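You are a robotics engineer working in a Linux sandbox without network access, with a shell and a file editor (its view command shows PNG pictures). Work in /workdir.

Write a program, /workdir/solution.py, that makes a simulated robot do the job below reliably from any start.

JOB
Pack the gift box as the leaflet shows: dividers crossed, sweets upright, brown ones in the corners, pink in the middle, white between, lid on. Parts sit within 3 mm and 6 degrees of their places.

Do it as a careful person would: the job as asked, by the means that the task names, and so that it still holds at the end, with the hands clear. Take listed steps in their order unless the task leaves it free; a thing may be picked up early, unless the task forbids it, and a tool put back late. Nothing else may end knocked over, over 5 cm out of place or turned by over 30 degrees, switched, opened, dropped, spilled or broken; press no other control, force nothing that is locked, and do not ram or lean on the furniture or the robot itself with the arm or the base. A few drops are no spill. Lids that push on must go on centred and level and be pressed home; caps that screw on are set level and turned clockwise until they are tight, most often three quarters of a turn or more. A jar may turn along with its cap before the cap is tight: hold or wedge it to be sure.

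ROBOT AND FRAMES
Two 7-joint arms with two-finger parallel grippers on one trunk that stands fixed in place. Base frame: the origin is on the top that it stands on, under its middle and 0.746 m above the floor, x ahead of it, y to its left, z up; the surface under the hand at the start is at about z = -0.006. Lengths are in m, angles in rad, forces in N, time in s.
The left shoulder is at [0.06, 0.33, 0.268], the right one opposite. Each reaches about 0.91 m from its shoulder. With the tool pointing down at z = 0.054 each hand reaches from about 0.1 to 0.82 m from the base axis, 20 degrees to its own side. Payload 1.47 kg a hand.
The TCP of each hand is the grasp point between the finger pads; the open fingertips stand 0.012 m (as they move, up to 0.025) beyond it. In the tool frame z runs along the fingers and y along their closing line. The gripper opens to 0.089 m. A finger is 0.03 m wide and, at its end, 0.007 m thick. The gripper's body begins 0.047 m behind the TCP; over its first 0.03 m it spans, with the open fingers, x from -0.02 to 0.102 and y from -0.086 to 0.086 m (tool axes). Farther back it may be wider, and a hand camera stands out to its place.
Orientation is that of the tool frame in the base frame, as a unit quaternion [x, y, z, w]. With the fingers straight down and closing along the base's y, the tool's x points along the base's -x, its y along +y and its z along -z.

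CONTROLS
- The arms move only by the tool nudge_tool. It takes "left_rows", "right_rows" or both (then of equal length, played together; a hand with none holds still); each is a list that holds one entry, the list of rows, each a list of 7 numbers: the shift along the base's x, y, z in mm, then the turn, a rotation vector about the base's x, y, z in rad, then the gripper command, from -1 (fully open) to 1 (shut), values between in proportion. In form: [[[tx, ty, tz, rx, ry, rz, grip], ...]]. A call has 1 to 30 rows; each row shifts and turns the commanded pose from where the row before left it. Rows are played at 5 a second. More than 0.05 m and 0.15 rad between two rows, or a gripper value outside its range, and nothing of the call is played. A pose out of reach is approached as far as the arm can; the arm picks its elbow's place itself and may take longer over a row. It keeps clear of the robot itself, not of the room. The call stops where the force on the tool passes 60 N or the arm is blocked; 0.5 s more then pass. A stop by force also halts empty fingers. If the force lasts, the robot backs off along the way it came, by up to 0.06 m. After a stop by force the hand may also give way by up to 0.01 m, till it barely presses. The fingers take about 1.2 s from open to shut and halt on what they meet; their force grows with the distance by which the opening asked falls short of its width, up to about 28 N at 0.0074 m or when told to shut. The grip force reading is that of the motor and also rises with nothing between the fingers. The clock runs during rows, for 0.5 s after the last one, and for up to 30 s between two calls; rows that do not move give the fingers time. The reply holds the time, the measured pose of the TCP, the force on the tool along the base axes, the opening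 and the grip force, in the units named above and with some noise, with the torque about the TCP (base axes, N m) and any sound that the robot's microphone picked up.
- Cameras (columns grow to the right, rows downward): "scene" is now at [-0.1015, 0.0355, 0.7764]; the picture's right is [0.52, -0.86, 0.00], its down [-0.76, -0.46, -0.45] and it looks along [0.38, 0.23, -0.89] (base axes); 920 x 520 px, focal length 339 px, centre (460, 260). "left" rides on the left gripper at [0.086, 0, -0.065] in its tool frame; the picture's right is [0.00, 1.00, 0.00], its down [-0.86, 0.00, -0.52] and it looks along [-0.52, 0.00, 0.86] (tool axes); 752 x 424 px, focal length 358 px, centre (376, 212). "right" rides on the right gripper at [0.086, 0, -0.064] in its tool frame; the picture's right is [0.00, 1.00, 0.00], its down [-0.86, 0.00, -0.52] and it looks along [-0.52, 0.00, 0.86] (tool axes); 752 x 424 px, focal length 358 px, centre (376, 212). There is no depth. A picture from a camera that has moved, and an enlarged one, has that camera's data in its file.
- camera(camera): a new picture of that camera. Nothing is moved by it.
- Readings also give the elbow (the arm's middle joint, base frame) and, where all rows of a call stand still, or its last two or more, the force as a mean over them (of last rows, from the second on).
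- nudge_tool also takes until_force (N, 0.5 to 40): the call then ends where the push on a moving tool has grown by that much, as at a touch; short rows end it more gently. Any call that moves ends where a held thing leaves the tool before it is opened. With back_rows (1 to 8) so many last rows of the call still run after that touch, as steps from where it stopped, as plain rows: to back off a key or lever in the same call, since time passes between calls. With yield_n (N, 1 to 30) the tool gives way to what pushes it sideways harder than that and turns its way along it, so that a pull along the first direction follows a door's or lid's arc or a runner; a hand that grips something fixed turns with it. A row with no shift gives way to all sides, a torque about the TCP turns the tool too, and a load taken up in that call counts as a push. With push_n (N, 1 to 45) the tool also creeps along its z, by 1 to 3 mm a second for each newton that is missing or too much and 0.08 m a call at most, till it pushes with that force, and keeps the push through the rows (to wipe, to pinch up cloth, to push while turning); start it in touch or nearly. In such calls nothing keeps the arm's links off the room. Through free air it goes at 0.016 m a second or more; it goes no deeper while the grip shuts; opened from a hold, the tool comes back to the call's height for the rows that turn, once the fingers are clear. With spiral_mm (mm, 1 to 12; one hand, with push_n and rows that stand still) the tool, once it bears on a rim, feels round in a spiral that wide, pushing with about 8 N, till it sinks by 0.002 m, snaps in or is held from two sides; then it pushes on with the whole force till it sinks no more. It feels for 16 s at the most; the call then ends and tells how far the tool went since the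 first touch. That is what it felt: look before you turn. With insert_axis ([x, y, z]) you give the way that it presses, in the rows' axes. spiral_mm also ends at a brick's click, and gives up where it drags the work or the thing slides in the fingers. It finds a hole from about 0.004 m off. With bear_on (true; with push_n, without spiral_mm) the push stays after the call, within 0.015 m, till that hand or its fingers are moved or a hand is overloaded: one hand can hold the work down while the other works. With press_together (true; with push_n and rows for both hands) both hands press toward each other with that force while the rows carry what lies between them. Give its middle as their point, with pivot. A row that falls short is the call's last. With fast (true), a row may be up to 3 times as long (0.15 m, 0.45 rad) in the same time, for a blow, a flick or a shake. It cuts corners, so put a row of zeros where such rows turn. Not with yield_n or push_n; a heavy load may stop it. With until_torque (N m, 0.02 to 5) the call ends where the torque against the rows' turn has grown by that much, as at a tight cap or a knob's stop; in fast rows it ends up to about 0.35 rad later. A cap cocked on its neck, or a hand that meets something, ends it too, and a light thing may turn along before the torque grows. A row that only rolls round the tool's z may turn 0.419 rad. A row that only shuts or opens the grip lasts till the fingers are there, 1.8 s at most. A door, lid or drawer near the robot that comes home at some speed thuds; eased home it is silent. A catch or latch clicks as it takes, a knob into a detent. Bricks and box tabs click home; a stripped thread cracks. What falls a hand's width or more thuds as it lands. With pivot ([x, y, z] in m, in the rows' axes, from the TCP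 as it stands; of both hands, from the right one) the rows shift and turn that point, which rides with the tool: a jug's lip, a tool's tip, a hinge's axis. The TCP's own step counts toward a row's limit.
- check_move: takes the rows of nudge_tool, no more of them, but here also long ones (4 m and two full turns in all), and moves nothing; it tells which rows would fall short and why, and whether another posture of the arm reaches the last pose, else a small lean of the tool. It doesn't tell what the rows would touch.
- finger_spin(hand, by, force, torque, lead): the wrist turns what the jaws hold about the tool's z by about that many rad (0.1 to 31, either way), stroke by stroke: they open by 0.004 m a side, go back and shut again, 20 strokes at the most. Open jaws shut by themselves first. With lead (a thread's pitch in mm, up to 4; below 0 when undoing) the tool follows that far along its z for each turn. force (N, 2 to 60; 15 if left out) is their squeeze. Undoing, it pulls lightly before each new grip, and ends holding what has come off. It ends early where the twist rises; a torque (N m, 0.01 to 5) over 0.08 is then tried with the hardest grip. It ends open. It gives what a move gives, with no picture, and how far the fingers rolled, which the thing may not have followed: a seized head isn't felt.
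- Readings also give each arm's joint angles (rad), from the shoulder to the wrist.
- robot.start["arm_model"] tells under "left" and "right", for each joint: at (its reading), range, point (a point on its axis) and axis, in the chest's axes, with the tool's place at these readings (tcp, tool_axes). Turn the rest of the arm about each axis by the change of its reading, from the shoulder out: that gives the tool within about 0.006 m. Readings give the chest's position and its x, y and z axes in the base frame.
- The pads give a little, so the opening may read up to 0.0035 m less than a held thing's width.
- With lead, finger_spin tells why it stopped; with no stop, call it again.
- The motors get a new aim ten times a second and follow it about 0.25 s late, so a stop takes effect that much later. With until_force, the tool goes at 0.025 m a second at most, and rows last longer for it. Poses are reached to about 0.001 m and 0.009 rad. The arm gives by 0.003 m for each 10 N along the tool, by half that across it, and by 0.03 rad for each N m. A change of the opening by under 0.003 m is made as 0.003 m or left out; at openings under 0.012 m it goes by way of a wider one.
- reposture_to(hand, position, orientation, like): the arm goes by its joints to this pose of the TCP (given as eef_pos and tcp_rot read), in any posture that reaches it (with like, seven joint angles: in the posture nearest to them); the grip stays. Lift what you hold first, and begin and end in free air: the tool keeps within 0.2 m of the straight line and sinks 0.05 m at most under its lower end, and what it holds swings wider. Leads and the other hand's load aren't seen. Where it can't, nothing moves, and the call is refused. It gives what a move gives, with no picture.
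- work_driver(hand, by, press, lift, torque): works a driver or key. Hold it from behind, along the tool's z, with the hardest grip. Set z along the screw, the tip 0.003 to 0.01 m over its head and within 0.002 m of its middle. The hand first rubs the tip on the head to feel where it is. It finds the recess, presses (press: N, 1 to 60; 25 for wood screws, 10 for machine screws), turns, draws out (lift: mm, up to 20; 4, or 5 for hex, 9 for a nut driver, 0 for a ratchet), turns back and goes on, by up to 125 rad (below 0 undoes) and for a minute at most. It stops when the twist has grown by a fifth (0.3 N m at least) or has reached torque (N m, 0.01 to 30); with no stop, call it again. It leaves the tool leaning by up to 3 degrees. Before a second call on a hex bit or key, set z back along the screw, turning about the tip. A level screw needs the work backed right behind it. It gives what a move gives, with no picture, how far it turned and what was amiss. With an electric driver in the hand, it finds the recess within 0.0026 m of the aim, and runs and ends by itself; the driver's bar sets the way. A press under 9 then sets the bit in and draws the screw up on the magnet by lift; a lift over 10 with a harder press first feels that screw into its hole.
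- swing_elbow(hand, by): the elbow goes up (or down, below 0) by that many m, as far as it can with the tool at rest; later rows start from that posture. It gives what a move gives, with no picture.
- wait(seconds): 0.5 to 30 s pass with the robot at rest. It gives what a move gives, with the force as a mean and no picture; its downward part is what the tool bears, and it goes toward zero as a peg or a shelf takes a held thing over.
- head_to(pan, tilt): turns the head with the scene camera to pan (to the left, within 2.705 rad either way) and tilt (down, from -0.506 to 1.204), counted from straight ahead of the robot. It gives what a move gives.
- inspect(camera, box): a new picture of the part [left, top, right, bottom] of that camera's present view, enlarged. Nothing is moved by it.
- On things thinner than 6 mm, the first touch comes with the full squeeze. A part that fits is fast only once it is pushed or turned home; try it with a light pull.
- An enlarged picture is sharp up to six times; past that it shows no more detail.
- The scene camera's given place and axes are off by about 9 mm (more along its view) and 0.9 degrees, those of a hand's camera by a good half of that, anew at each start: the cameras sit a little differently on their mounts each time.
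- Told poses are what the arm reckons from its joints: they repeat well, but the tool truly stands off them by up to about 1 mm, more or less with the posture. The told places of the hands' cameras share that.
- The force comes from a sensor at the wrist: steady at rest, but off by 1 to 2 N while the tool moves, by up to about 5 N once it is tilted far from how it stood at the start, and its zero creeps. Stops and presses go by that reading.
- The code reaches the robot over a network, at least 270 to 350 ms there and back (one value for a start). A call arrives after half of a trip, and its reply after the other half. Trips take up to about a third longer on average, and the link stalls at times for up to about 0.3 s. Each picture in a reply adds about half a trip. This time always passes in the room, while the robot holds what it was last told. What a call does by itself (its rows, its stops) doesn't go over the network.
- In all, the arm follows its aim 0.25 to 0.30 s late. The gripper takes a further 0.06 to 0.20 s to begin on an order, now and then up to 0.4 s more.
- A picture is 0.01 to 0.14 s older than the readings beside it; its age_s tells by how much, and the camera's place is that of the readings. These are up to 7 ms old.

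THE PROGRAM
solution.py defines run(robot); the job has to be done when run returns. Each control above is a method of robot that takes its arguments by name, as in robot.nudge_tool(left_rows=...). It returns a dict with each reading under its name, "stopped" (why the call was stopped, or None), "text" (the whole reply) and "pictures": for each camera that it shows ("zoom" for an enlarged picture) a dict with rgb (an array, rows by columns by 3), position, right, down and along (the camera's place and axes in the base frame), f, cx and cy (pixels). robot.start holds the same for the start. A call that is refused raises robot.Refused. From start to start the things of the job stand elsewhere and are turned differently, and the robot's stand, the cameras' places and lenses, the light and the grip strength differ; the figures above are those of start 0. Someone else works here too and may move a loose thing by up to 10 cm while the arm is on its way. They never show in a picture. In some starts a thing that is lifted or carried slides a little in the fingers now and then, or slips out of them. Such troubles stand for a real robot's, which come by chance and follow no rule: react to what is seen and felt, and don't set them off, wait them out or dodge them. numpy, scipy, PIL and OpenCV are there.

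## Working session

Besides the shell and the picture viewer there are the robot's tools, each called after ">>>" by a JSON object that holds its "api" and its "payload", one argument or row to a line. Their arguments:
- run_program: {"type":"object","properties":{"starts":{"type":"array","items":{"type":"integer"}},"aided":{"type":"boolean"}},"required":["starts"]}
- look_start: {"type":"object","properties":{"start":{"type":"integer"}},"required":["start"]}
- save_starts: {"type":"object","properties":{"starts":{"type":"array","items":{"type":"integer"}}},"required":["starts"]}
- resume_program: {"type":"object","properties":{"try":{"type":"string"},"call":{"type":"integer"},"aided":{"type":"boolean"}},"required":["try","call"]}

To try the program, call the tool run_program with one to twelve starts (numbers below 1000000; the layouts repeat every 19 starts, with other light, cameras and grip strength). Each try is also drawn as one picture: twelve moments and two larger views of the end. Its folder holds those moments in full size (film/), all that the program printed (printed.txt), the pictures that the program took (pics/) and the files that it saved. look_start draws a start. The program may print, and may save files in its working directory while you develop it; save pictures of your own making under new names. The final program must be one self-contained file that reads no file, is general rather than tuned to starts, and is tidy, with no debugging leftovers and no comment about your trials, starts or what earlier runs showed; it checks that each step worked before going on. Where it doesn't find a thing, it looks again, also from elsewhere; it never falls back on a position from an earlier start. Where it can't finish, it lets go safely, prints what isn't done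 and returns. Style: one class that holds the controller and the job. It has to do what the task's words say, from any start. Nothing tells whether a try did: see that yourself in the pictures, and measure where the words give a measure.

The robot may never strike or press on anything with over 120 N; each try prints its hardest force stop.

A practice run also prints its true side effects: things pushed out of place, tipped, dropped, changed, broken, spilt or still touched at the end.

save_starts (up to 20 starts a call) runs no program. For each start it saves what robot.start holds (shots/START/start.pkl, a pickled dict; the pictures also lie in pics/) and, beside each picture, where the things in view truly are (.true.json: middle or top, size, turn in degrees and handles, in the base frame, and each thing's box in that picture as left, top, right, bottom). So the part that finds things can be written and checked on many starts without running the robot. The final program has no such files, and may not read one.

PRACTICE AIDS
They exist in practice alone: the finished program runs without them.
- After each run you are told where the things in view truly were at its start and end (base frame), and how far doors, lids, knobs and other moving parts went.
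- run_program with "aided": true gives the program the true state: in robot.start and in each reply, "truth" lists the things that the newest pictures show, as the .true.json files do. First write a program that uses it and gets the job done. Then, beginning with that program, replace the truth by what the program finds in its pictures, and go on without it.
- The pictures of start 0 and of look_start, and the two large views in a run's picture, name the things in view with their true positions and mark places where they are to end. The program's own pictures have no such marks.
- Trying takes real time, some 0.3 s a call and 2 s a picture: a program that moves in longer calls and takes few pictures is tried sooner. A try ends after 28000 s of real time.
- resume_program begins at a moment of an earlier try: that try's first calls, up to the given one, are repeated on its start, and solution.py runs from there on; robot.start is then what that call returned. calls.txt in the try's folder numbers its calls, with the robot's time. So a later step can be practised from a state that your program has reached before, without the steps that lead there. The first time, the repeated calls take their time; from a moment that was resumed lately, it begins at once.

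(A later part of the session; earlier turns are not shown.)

```bash
cd /workdir && ls -la . dev runs
```

```text
.:
total 36
drwxr-xr-x  7 agent agent 4096 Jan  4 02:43 .
drwxr-xr-x 22 root  root  4096 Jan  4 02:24 ..
drwxr-xr-x  2 agent agent 4096 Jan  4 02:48 dev
drwxr-xr-x  2 agent agent 4096 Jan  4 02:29 pics
drwxr-xr-x 19 agent agent 4096 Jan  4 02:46 runs
drwxr-xr-x 21 agent agent 4096 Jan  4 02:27 shots
-rw-r--r--  1 agent agent 3901 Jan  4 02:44 solution.py
drwxr-xr-x  3 agent agent 4096 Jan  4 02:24 start0

dev:
total 20632
drwxr-xr-x 2 agent agent     4096 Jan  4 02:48 .
drwxr-xr-x 7 agent agent     4096 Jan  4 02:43 ..
-rw-r--r-- 1 agent agent 21057946 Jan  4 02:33 ba.pkl
-rw-r--r-- 1 agent agent     3657 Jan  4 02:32 ba.py
-rw-r--r-- 1 agent agent     1137 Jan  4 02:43 ba2.pkl
-rw-r--r-- 1 agent agent     3516 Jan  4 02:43 ba2.py
-rw-r--r-- 1 agent agent     1861 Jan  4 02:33 base.py
-rw-r--r-- 1 agent agent     3901 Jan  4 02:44 collect.py
-rw-r--r-- 1 agent agent     1864 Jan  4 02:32 m1.py
-rw-r--r-- 1 agent agent      436 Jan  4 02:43 m2.py
-rw-r--r-- 1 agent agent      407 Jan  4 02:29 mont.py
-rw-r--r-- 1 agent agent     1890 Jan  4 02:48 tv.py
-rw-r--r-- 1 agent agent    18163 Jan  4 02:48 vision.py

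runs:
total 76
drwxr-xr-x 19 agent agent 4096 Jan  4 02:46 .
drwxr-xr-x  7 agent agent 4096 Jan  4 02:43 ..
drwxr-xr-x  4 agent agent 4096 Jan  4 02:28 002_start4
drwxr-xr-x  4 agent agent 4096 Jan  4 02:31 003_start6
drwxr-xr-x  4 agent agent 4096 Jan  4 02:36 004_start6
drwxr-xr-x  4 agent agent 4096 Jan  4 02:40 005_start6
drwxr-xr-x  4 agent agent 4096 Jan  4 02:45 006_start16
drwxr-xr-x  4 agent agent 4096 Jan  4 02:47 007_start0
drwxr-xr-x  4 agent agent 4096 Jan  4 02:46 007_start1
drwxr-xr-x  4 agent agent 4096 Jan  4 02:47 007_start11
drwxr-xr-x  4 agent agent 4096 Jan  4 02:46 007_start13
drwxr-xr-x  4 agent agent 4096 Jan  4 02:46 007_start14
drwxr-xr-x  4 agent agent 4096 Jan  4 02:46 007_start18
drwxr-xr-x  4 agent agent 4096 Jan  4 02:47 007_start2
drwxr-xr-x  4 agent agent 4096 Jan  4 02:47 007_start29
drwxr-xr-x  4 agent agent 4096 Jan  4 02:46 007_start3
drwxr-xr-x  4 agent agent 4096 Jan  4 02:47 007_start5
drwxr-xr-x  4 agent agent 4096 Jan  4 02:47 007_start7
drwxr-xr-x  4 agent agent 4096 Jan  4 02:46 007_start9
```

```bash
cd /workdir && cat dev/vision.py
```

```text
"""Packs the gift box: crossed dividers, nine sweets by colour, then the lid.

A thing's pose is [x, y, z, yaw, pitch, roll] in the base frame. Things are found by
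matching templates in top views and measured by fitting their outlines to edges.
"""
from types import SimpleNamespace

import cv2
import numpy as np
from scipy.ndimage import gaussian_filter1d
from scipy.optimize import least_squares
from scipy.spatial.transform import Rotation

MM = 0.001
QUARTER = np.pi / 2

# The box and the lid are measured from the middle of their foot.
BOX_OUTER, BOX_INNER, BOX_TOP, BOX_FLOOR = 75 * MM, 71.7 * MM, 39.5 * MM, 4 * MM
CELL = 48 * MM
LID_HALF, LID_TOP, RIBBON_HALF, BOW_WIDTH = 79 * MM, 20.5 * MM, 9 * MM, 37.6 * MM
# A divider is measured from its middle, a sweet from the middle of its ball.
DIVIDER_HALF = np.array([71, 1, 11]) * MM
DIVIDER_IN_RACK = 17 * MM
BALL, CUP_RIM, CUP_FOOT = 15 * MM, 16.2 * MM, 12 * MM
RIM_BELOW, FOOT_BELOW = 1 * MM, 16 * MM
TRAY_FLOOR = 4.3 * MM


# ---------------------------------------------------------------- geometry

def turned(yaw, pitch=0.0, roll=0.0):
    return Rotation.from_euler("ZYX", [yaw, pitch, roll]).as_matrix()


def placed(pose, points):
    """Points of a thing's own frame in the base frame."""
    return pose[:3] + np.asarray(points) @ turned(*pose[3:]).T


def within(pose, points):
    """Points of the base frame in a thing's own frame."""
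    return (np.asarray(points) - pose[:3]) @ turned(*pose[3:])


def wrapped(angle, period=2 * np.pi):
    return (angle + period / 2) % period - period / 2


def unit(vectors):
    return vectors / (np.linalg.norm(vectors, axis=-1, keepdims=True) + 1e-12)


def apart(a, b):
    return float(np.hypot(a[0] - b[0], a[1] - b[1]))


def project(view, points, lens=None):
    """Pixels of points. A lens holds the camera's shift, turn and focal length error."""
    lens = view.lens if lens is None else lens
    local = ((points - view.origin) @ view.axes - lens[:3]) @ cv2.Rodrigues(lens[3:6])[0]
    depth = np.maximum(local[..., 2:], 1e-3)
    return local[..., :2] / depth * view.focal * (1 + lens[6]) + view.centre


def eye(view):
    return view.origin + view.axes @ view.lens[:3]


def in_frame(view, pixels, margin=0):
    size = np.array(view.rgb.shape[1::-1])
    return ((pixels >= margin) & (pixels <= size - 1 - margin)).all(axis=-1)


# ---------------------------------------------------------------- colours

def make_view(picture, lens):
    """A picture with its camera, balanced so that the bright greys come out as 1."""
    rgb = np.asarray(picture["rgb"], np.float32)
    some = rgb[::4, ::4].reshape(-1, 3) + 1
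    some = some[some.sum(1) >= np.percentile(some.sum(1), 40)]
    some = some[some.min(1) >= np.median(some.min(1))]
    axes = np.array([picture["right"], picture["down"], picture["along"]], float).T
    return SimpleNamespace(
        rgb=rgb / np.median(some, axis=0), lens=lens, focal=picture["f"],
        origin=np.array(picture["position"], float),
        axes=Rotation.from_matrix(axes).as_matrix(),
        centre=np.array([picture["cx"], picture["cy"]]) - 0.5)


def sample(image, pixels):
    pixels = pixels.astype(np.float32)
    return cv2.remap(image, pixels[..., 0], pixels[..., 1], cv2.INTER_LINEAR,
                     borderMode=cv2.BORDER_REPLICATE)


def ramp(value, zero, one):
    return np.clip((value - zero) / (one - zero), 0, 1)


def lightness(rgb):
    return (rgb[..., 0] + rgb[..., 1]) / 2


def yellowness(rgb):
    return 1.5 * rgb[..., 1] - rgb[..., 2] - 0.5 * rgb[..., 0]


def navy(rgb):
    light = lightness(rgb)
    return ramp((rgb[..., 2] - light) / (rgb[..., 2] + 0.05), 0.08, 0.25) * ramp(light, 0.75, 0.55)


def gold(rgb):
    return ramp(yellowness(rgb) / (rgb[..., 1] + 0.08), 0.2, 0.36)


def pink(rgb):
    red = (rgb[..., 0] - rgb[..., 1]) / (rgb[..., 0] + 0.3)
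    return ramp(red, 0.17, 0.27) * ramp(rgb[..., 2] / (rgb[..., 1] + 0.01), 0.85, 1.0)


# ---------------------------------------------------------------- outlines
# An outline holds, for each sample: the point, the way along the edge and the way out.

def edge(start, end, outward, count):
    start, end = np.asarray(start, float), np.asarray(end, float)
    points = np.linspace(start, end, count)
    return np.stack(np.broadcast_arrays(points, unit(end - start), np.asarray(outward, float)), 1)


def seen_edge(start, end, body, viewer, count):
    """An edge whose way out leads, as the viewer sees it, away from the point `body`."""
    start, end = np.asarray(start, float), np.asarray(end, float)
    across = unit(np.cross(end - start, start - viewer))
    return edge(start, end, across * np.sign(across @ (start - body)), count)


def on_four_sides(side_outline, viewer):
    turns = [turned(k * QUARTER) for k in range(4)]
    return np.concatenate([part @ turn.T for turn in turns for part in side_outline(viewer @ turn)])


def box_outline(viewer):
    def line(half, z, way):
        return edge([half, -0.93 * half, z], [half, 0.93 * half, z], [way, 0, 0], 28)

    def side(viewer):
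        return [line(BOX_OUTER, 0.8 * MM if viewer[0] > BOX_OUTER else BOX_TOP, 1),
                line(BOX_INNER, BOX_TOP if viewer[0] > BOX_INNER else BOX_FLOOR, -1)]
    return on_four_sides(side, viewer)


def lid_outline(viewer):
    def side(viewer):
        z = 0.5 * MM if viewer[0] > LID_HALF else LID_TOP
        for way in (-1, 1):
            yield edge([LID_HALF, way * 13 * MM, z], [LID_HALF, way * 75 * MM, z], [1, 0, 0], 14)
            yield edge([30 * MM, way * RIBBON_HALF, LID_TOP], [75 * MM, way * RIBBON_HALF, LID_TOP],
                       [0, -way, 0], 8)
    return on_four_sides(side, viewer)


def divider_outline(viewer):
    """The edges between a face that looks at the viewer and one that looks away."""
    parts = []
    for along, count in ((0, 30), (1, 3), (2, 6)):
        first, second = [axis for axis in range(3) if axis != along]
        for a, b in ((-1, -1), (-1, 1), (1, -1), (1, 1)):
            if (a * viewer[first] > DIVIDER_HALF[first]) != (b * viewer[second] > DIVIDER_HALF[second]):
                ends = np.zeros((2, 3))
                ends[:, first], ends[:, second] = a, b
                ends[:, along] = np.array([-1, 1]) * (1 - 2.2 / count)
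                parts.append(seen_edge(*(ends * DIVIDER_HALF), np.zeros(3), viewer, count))
    return np.concatenate(parts)


def sweet_outline(viewer):
    """The hull of the ball and its paper cup."""
    sight = unit(viewer)
    first = unit(np.cross(sight, [0.31, 0.95, 0.02]))
    angles = np.linspace(0, 2 * np.pi, 48, endpoint=False)[:, None]
    outward = np.cos(angles) * first + np.sin(angles) * np.cross(sight, first)
    grazing = unit(outward + sight * BALL / np.linalg.norm(viewer))
    level = unit(grazing * [1, 1, 0])
    options = np.array([BALL * grazing, CUP_RIM * level - [0, 0, RIM_BELOW],
                        CUP_FOOT * level - [0, 0, FOOT_BELOW]])
    points = options[(options * grazing).sum(2).argmax(0), np.arange(len(angles))]
    return np.stack([points, np.cross(sight, outward), outward], 1)


def finger_outline(opening):
    """The fingertips, from the middle of their ends, with the camera toward -x."""
    parts = []
    for way in (-1, 1):
        pad, back = way * opening / 2, way * (opening / 2 + 7 * MM)
        parts += [
            edge([-15.5 * MM, pad + way * 3.3 * MM, 0.4 * MM], [-15.5 * MM, back - way * 1.3 * MM, 0.4 * MM],
                 [-1, 0, 0], 8),
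            edge([-15.5 * MM, back, 2.5 * MM], [-15.5 * MM, back, 10 * MM], [0, way, 0], 10),
            edge([-11 * MM, pad, 1 * MM], [11 * MM, pad, 1 * MM], [0, -way, 0], 10)]
    return np.concatenate(parts)


# A contrast rates how much each place along a line across the outline looks like its edge.

def navy_contrast(slope, inner):
    return lightness(slope) * ramp(navy(inner), 0.0, 0.4)


def gold_contrast(slope, inner):
    return -2.5 * yellowness(slope) * ramp(gold(inner), 0.0, 0.3)


def black_contrast(slope, inner):
    return lightness(slope) * ramp(lightness(inner), 0.55, 0.35)


def any_contrast(slope, inner):
    return np.linalg.norm(slope, axis=-1) * 0.6


BOX = SimpleNamespace(outline=box_outline, contrast=navy_contrast)
LID = SimpleNamespace(outline=lid_outline, contrast=navy_contrast)
DIVIDER = SimpleNamespace(outline=divider_outline, contrast=gold_contrast)
SWEET = SimpleNamespace(outline=sweet_outline, contrast=any_contrast)


# ---------------------------------------------------------------- fitting

def match(view, model, pose, reach):
    """Finds the edges of the picture that lie within `reach` of a thing's outline."""
    local = model.outline(within(pose, eye(view)))
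    pixels, ahead, beyond = (project(view, placed(pose, local[:, 0] + step * MM))
                             for step in (0, local[:, 1], local[:, 2]))
    along = unit(ahead - pixels)
    normal = along[:, ::-1] * [-1, 1]
    normal *= np.sign(((beyond - pixels) * normal).sum(1))[:, None]
    scale = view.focal / np.linalg.norm(pose[:3] - eye(view))
    span = max(2.0, reach * scale)
    steps = np.arange(-np.ceil(span) - 3, np.ceil(span) + 3.1, 0.5)
    lines = pixels[:, None] + steps[:, None] * normal[:, None]
    profile = np.mean([sample(view.rgb, lines + k * along[:, None]) for k in (-1.5, -0.5, 0.5, 1.5)], 0)
    slope = gaussian_filter1d(profile, 1.8, axis=1, order=1) * 2
    inner = np.roll(gaussian_filter1d(profile, 1.5, axis=1), 4, axis=1)
    strength = model.contrast(slope, inner)
    peaks = (strength >= np.roll(strength, 1, 1)) & (strength > np.roll(strength, -1, 1))
    nearness = (abs(steps) <= span) * (1 - 0.5 * (steps / span) ** 2)
    rated = strength * peaks * nearness * in_frame(view, lines, 2)
    best = rated.argmax(1).clip(1, len(steps) - 2)
    before, top, after = (strength[np.arange(len(best)), best + k] for k in (-1, 0, 1))
    offset = steps[best] + 0.25 * (before - after) / np.minimum(before - 2 * top + after, -1e-9)
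    found = rated.max(1) > 0.015
    return SimpleNamespace(
        view=view, points=local[found, 0], normal=normal[found], offset=offset[found], span=span,
        pixels=(pixels + offset[:, None] * normal)[found], scale=scale,
        shown=int(in_frame(view, pixels, 2).sum()), total=len(local))


def misses(edges, pose, lens=None):
    """How far the matched edges lie from the outline, in units of their usual scatter."""
    pixels = project(edges.view, placed(pose, edges.points), lens)
    return ((pixels - edges.pixels) * edges.normal).sum(1) / (edges.span / 4)


def solve(residuals, guess, prior, spread):
    """Robust least squares, drawn toward the prior. A spread of zero holds a value fixed."""
    free = spread > 0

    def full(steps):
        values = prior.copy()
        values[free] += steps * spread[free]
        return values

    def terms(steps):
        errors = residuals(full(steps))
        return np.r_[np.sign(errors) * np.sqrt(np.log1p(errors ** 2)), steps]
    start = (guess - prior)[free] / spread[free]
    return full(least_squares(terms, start, max_nfev=12, ftol=1e-4).x)


def fit(views, model, prior, spread, reach=6 * MM):
    """The pose that fits the views best, and the share of the outline that bears it out."""
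    prior, spread = np.array(prior, float), np.array(spread, float)
    pose = prior
    for share in (1, 0.6, 0.3, 0.15, 0.1):
        matches = [match(view, model, pose, max(reach * share, 1.2 * MM)) for view in views]
        pose = solve(lambda p: np.concatenate([misses(m, p) for m in matches]), pose, prior, spread)
    return pose, min(support(view, model, pose) for view in views)


def support(view, model, pose):
    edges = match(view, model, pose, 1.2 * MM)
    close = abs(edges.offset) < max(1.0, 0.8 * MM * edges.scale)
    return close.sum() / max(edges.shown, 0.6 * edges.total)


# ---------------------------------------------------------------- searching

def top_view(view, area, z, step):
    """The picture laid onto the level plane at height z, and where it covers that."""
    xs, ys = (np.arange(area[k] - area[2], area[k] + area[2], step) for k in (0, 1))
    points = np.stack(np.broadcast_arrays(xs[:, None], ys[None, :], z), -1)
    pixels = project(view, points)
    blur = 0.4 * step * view.focal / np.linalg.norm(eye(view) - [area[0], area[1], z])
    rgb = sample(cv2.GaussianBlur(view.rgb, (0, 0), max(blur, 0.5)), pixels)
    return SimpleNamespace(rgb=rgb, covered=in_frame(view, pixels), points=points)


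def summits(score, count, radius, least):
    """Indices of the highest places of a map that lie at least `radius` cells apart."""
    score = score.astype(np.float32)
    for _ in range(count):
        row, column = np.unravel_index(score.argmax(), score.shape)
        if score[row, column] < least:
            return
        yield row, column
        cv2.circle(score, (int(column), int(row)), int(radius), -1.0, -1)


def scan(view, area, z, colour, template, yaws, count, step=2 * MM):
    """Poses where a template, given as weighted regions, best matches a colour's map."""
    top = top_view(view, area, z, step)
    image = (colour(top.rgb) * top.covered).astype(np.float32)
    ticks = np.arange(-round(0.13 / step), round(0.13 / step) + 1) * step
    scores = []
    for yaw in yaws:
        x = np.cos(yaw) * ticks[:, None] + np.sin(yaw) * ticks[None, :]
        y = np.cos(yaw) * ticks[None, :] - np.sin(yaw) * ticks[:, None]
        kernel = sum(weight * region / region.sum() for weight, region in template(abs(x) / MM, abs(y) / MM))
        scores.append(cv2.filter2D(image, -1, kernel.astype(np.float32), borderType=cv2.BORDER_CONSTANT))
    best = np.argmax(scores, axis=0)
    return [np.r_[top.points[at], yaws[best[at]], 0, 0]
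            for at in summits(np.max(scores, axis=0), count, 0.028 / step, 0.15)]


def box_template(x, y):
    ring = np.maximum(x, y)
    return ((1, (ring > 70) & (ring < 75)), (-0.6, (ring > 77) & (ring < 86)), (-0.8, ring < 50))


def lid_template(x, y):
    ring, cross = np.maximum(x, y), np.minimum(x, y)
    return ((1, (ring < 78) & (cross > 11)), (-0.5, (ring > 81) & (ring < 91)), (-0.7, (ring < 78) & (cross < 8)))


def divider_template(x, y):
    return ((1, (x < 70) & (y < 1.5)), (-0.8, (x < 70) & (y > 5) & (y < 9)), (-0.4, (x > 74) & (x < 88) & (y < 4)))


LEVEL = [0.02, 0.02, 0.008, 0.2, 0, 0]


def find_square(view, area, table, model):
    """The pose of the box or the lid in the area (x, y, half width), or None."""
    template, height = (box_template, BOX_TOP) if model is BOX else (lid_template, LID_TOP)
    yaws = np.arange(0, QUARTER, np.radians(5))
    for guess in scan(view, area, table + height, navy, template, yaws, 3):
        guess[2] = table
        pose, _ = fit([view], model, guess, LEVEL, 10 * MM)
        pose, share = fit([view], model, pose, LEVEL, 3 * MM)
        if share > 0.45:
            return pose
    return None


def find_dividers(view, area, z, spread=LEVEL):
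    """The poses of the dividers that stand in the area with their middle at about z."""
    found = []
    yaws = np.arange(0, np.pi, np.radians(2))
    for guess in scan(view, area, z + 8 * MM, gold, divider_template, yaws, 10, 1.5 * MM):
        guess[2] = z
        pose, _ = fit([view], DIVIDER, guess, spread, 8 * MM)
        pose, share = fit([view], DIVIDER, np.r_[pose[:2], z, pose[3:]], spread, 5 * MM)
        found.append((share, pose))
    kept = []
    for share, pose in sorted(found, key=lambda item: -item[0]):
        if share > 0.5 and all(abs(within(other, pose[:3])[1]) > 0.012 or apart(other, pose) > 0.12
                               or abs(wrapped(other[3] - pose[3], np.pi)) > 0.5 for other in kept):
            kept.append(pose)
    return kept


def notch_depth(view, pose):
    """How plainly a divider's top edge is broken where the slots belong."""
    def colours(xs):
        points = [[[way * x * MM, 0, DIVIDER_HALF[2] - down * MM] for x in xs for down in (0, 0.5, 1)]
                  for way in (-1, 1)]
        return np.log(sample(view.rgb, project(view, placed(pose, points))).mean(1) + 0.05)
    plain = colours((16, 18, 30, 32))
    return max(np.linalg.norm(colours((x - 0.7, x, x + 0.7)) - plain, axis=1).mean() for x in (22.5, 24, 25.5))


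def sweet_kind(view, pose):
    """'pink', 'white' or 'brown' by the colour of the ball's cap, or None."""
    cap = unit(unit(within(pose, eye(view))) + [0, 0, 0.6])
    grid = np.mgrid[-1:1:5j, -1:1:5j, -1:1:5j].reshape(3, -1).T
    rgb = sample(view.rgb, project(view, placed(pose, BALL * unit(cap + 0.4 * grid)))[None])[0]
    plain = (1 - gold(rgb)) * (1 - navy(rgb)) * (1 - pink(rgb))
    shares = {"pink": pink(rgb).mean(),
              "white": (plain * (lightness(rgb) > 0.5)).mean(),
              "brown": (plain * (lightness(rgb) < 0.5) * (rgb[:, 0] > 1.08 * rgb[:, 1])).mean()}
    kind = max(shares, key=shares.get)
    return kind if shares[kind] > 0.5 else None


def find_sweets(view, area, z, count=14):
    """(kind, pose, support) of the upright sweets in the area with their middle at about z."""
    step = 1.5 * MM
    top = top_view(view, area, z, step)
    image = cv2.GaussianBlur(np.log(top.rgb + 0.15), (0, 0), 0.7)
    slopes = np.gradient(image, axis=(0, 1))
    score = np.zeros(image.shape[:2], np.float32)
    angles = np.linspace(0, 2 * np.pi, 20, endpoint=False)
    for cos, sin in zip(np.cos(angles), np.sin(angles)):
        across = np.linalg.norm(cos * slopes[0] + sin * slopes[1], axis=2)
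        along = np.linalg.norm(cos * slopes[1] - sin * slopes[0], axis=2)
        rim = ramp(across - 1.5 * along, 0.02, 0.15) * top.covered
        score += np.max([np.roll(rim, (-round(r * cos), -round(r * sin)), (0, 1))
                         for r in np.array([14.5, 16, 17.5, 19]) * MM / step], axis=0) / len(angles)
    found = []
    for at in summits(score, count, 0.025 / step, 0.5):
        pose, share = fit([view], SWEET, np.r_[top.points[at], 0, 0, 0], [0.01, 0.01, 0.002, 0, 0, 0], 4 * MM)
        kind = sweet_kind(view, pose)
        if kind and share > 0.5:
            found.append(SimpleNamespace(kind=kind, pose=pose, share=share))
    return sorted(found, key=lambda sweet: -sweet.share)
```

```bash
cd /workdir && cat dev/collect.py && cat dev/tv.py && cat dev/mont.py
```

```text
import numpy as np, pickle
from scipy.spatial.transform import Rotation
SHOULDER={'left':np.array([.06,.33]),'right':np.array([.06,-.33])}
SIDE={'left':1,'right':-1}
def att(y,l): return Rotation.from_euler('ZY',[y,l+np.pi])
class C:
    def __init__(s,robot):
        s.r=robot; s.st=dict(robot.start); s.aim={}; s.jaw={'left':.0888,'right':.0888}; s.log=[('start',dict(robot.start))]
        for h in SIDE:
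            p=np.array(s.st[h+'_eef_pos']); g=s.az(h,p)+SIDE[h]*(np.pi+s.st[h+'_joint angles'][6])
            s.aim[h]=np.r_[p,2*np.pi*round(g/2/np.pi),0]
    def az(s,h,p): d=p[:2]-SHOULDER[h]; return np.arctan2(d[1],d[0])
    def move(s,h,p,yaw=None,lean=0,jaw=None,hold=1,**kw):
        a=s.aim[h]; p=np.array(p,float)
        if jaw is not None: s.jaw[h]=jaw
        yaw=a[3] if yaw is None else s.az(h,p)+SIDE[h]*((SIDE[h]*(yaw-s.az(h,p)))%(2*np.pi))
        b=np.r_[p,yaw,lean]
        pol=lambda q:np.r_[np.linalg.norm(q[:2]-SHOULDER[h]),s.az(h,q),q[2:]]
        A,B=pol(a),pol(b); d=B-A
        n=int(np.ceil(max(np.linalg.norm([d[0],d[1]*max(A[0],B[0]),d[2]])/(0.003 if kw else .04),np.hypot(d[3],d[4])/.14,1)))
        Q=np.linspace(A,B,n+1); P=np.c_[SHOULDER[h]+Q[:,:1]*np.c_[np.cos(Q[:,1]),np.sin(Q[:,1])],Q[:,2]]
        g=1-2*s.jaw[h]/.0888
        rows=[[*map(float,(P[i+1]-P[i])*1000),*map(float,(att(*Q[i+1,3:])*att(*Q[i,3:]).inv()).as_rotvec()),g] for i in range(n)]+[[0,0,0,0,0,0,g]]*hold
        for i in range(0,len(rows),30): r=s.r.nudge_tool(**{h+'_rows':[rows[i:i+30]]},**kw)
        s.st.update(r); s.aim[h]=b
        e=np.linalg.norm(p-r[h+'_eef_pos'])
        if r['stopped'] or e>.003:
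            s.aim[h][:3]=r[h+'_eef_pos']
            if not kw: print('SHORT',h,p,r['text'])
    def snap(s,tag,c,box=None):
        r=s.r.camera(camera=c) if box is None else s.r.inspect(camera=c,box=box)
        s.log.append((tag,{**s.st,**r,'cam':c})); return r
    def park(s,h):
        az=SIDE[h]*1.2; p=np.r_[SHOULDER[h]+.33*np.array([np.cos(az),np.sin(az)]),.22]
        s.move(h,p,az+SIDE[h]*.8,jaw=.0888); print('park',h,s.st[h+'_joint angles'],s.st['time_s'])
def run(robot):
    c=C(robot)
    for h in SIDE:
        c.move(h,np.r_[.35,c.aim[h][1],.3]); c.park(h)
    robot.head_to(pan=0.0,tilt=1.1)
    r=c.snap('scene','scene'); f=r['pictures']['scene']['f']; T=r['truth']
    for u in(-.27,.27):
        c.snap('scenezoom','scene',[int(v) for v in(460+(u-.42)*f,260-.237*f,460+(u+.42)*f,260+.237*f)])
    get=lambda n:[t for t in T if t['name'].endswith(n)]
    for h in ('right','left'):
        t=get('gift box')[0]; bc=np.array(t['centre']); z=t['foot_top_z'][0]; by=np.radians((t['yaw']+45)%90-45)
        for dz in(.17,.10):
            c.move(h,[bc[0],bc[1],z+dz],by,jaw=.06); T2=c.snap('box',h)['truth']
        t=[t for t in T2 if t['name']=='gift box'][0]; bc=np.array(t['centre'])
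        c.move(h,[bc[0],bc[1],z+.015],hold=0,until_force=3); c.log.append(('touch',{**c.st,'cam':h}))
        c.move(h,[bc[0],bc[1],z+.045]); c.snap('fingers',h)
        c.move(h,[bc[0],bc[1],z+.15])
        if h=='right':
            sw=np.array([t['centre'] for t in get('sweet')]); m=sw.mean(0)
            c.move(h,[m[0]+.02,m[1]+.01,z+.2],c.az(h,m)-.6,jaw=.0888); c.snap('tray',h)
            for i in(3,6,8):
                c.move(h,[sw[i,0],sw[i,1],z+.09],c.az(h,sw[i])-.9,jaw=.045); c.snap('sweet',h)
            c.move(h,np.r_[c.aim[h][:2],.15])
        else:
            D=get('divider'); d=np.array([t['centre'] for t in D]); y=np.radians(D[0]['yaw']%180)
            c.move(h,[*d[2,:2],z+.17],y,jaw=.0888); c.snap('rack',h)
            c.move(h,[*d[3,:2],z+.11],y,jaw=.02,hold=3); c.snap('divider',h)
            for t in get('lid'):
                l=np.array(t['centre']); a=c.az(h,l)
                c.move(h,[*l[:2],z+.14],a+.4+(np.radians(t['yaw'])-a-.4)%(np.pi/2),jaw=.06); c.snap('lid',h)
        c.park(h)
    pickle.dump(c.log,open('log.pkl','wb'))
import pickle,glob,time,sys
from vision import *
np.set_printoptions(precision=1,suppress=True,linewidth=200)
LOGS=sorted(glob.glob('runs/00[67]_*/log.pkl'))
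def overlay(view,items,name=None,gain=150):
    im=np.ascontiguousarray((view.rgb*gain).clip(0,255).astype(np.uint8))
    for model,pose in items:
        L=model.outline(within(pose,eye(view)))
        for u in project(view,placed(pose,L[:,0])): cv2.circle(im,tuple(int(x) for x in np.round(u.clip(-9e3,9e3))),1,(255,0,0),-1)
        for u in match(view,model,pose,.0012).pixels: cv2.circle(im,tuple(int(x) for x in np.round(u)),1,(0,255,0),-1)
    if name: cv2.imwrite(name,im[...,::-1])
    return im
def err(pose,T,name,per):
    t=min((t for t in T if t['name'].endswith(name)),key=lambda t:apart(t['centre'],pose))
    z=t['foot_top_z'][0]+{'box':0,'lid':0,'divider':.011,'sweet':.016}[name]
    return np.r_[(pose[:3]-[*t['centre'][:2],z])*1000,np.degrees(wrapped(pose[3]-np.radians(t['yaw']),per))]
if __name__=='__main__':
  for f in LOGS:
    log=pickle.load(open(f,'rb')); print(f)
    for tag,r in log:
        if tag not in sys.argv[1:]: continue
        v=make_view(list(r['pictures'].values())[0],np.zeros(7)); T=log[0][1]['truth']
        t=time.time()
        b=find_square(v,(.3,.1,.5),-.005,BOX); l=find_square(v,(.3,.35,.4),-.005,LID)
        print(' ',tag,'box',None if b is None else (err(b,T,'box',QUARTER),round(support(v,BOX,b),2)),'lid',None if l is None else (err(l,T,'lid',QUARTER),round(support(v,LID,l),2)))
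        D=find_dividers(v,(.3,.25,.3),.012); print('   div',[(err(d,T,'divider',np.pi).round().tolist(),float(round(support(v,DIVIDER,d),2)),round(float(notch_depth(v,d)),2)) for d in sorted(D,key=lambda d:d[0])])
        S=find_sweets(v,(.3,-.15,.3),.015); print('   sw',[(s.kind[0],int(np.linalg.norm(err(s.pose,T,'sweet',1)[:2])),round(float(s.share),2)) for s in S],round(time.time()-t,1))
import sys
from PIL import Image, ImageDraw
out=sys.argv[1]; fs=sys.argv[2:]
ims=[Image.open(f).convert('RGB') for f in fs]
w=max(i.width for i in ims); h=max(i.height for i in ims)
n=2 if len(ims)>1 else 1
M=Image.new('RGB',(w*n,h*((len(ims)+n-1)//n)))
for k,(i,f) in enumerate(zip(ims,fs)):
    ImageDraw.Draw(i).text((3,3),f.split('/')[-1],fill=(255,255,0))
    M.paste(i,((k%n)*w,(k//n)*h))
M.save(out)
```

```bash
cd /workdir && ls runs/007_start5/pics runs/007_start5 && python dev/mont.py pics/m.png $(ls runs/007_start5/pics/*.png | sed -n '7,14p') && cat runs/007_start5/calls.txt | cut -c1-120 | head -20
```

```text
runs/007_start5:
calls.txt
film
film.png
log.pkl
pics
printed.txt
solution.py

runs/007_start5/pics:
000_left.json
000_left.png
000_right.json
000_right.png
000_scene.json
000_scene.png
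008_scene.json
008_scene.png
009_zoom.json
009_zoom.png
010_zoom.json
010_zoom.png
013_right.json
013_right.png
015_right.json
015_right.png
019_right.json
019_right.png
023_right.json
023_right.png
025_right.json
025_right.png
027_right.json
027_right.png
030_right.json
030_right.png
036_left.json
036_left.png
038_left.json
038_left.png
042_left.json
042_left.png
046_left.json
046_left.png
048_left.json
048_left.png
051_left.json
051_left.png
1 1.1 s nudge_tool
2 6.2 s nudge_tool
3 7.4 s nudge_tool
4 11.4 s nudge_tool
5 12.8 s head_to
6 13.1 s camera
7 13.5 s inspect
8 13.9 s inspect
9 20.3 s nudge_tool
10 20.6 s camera
11 22.1 s nudge_tool
12 22.4 s camera
13 28.9 s nudge_tool
14 30.1 s nudge_tool
15 30.4 s camera
16 32.1 s nudge_tool
17 35.0 s nudge_tool
18 35.3 s camera
19 37.2 s nudge_tool
20 37.5 s camera
```

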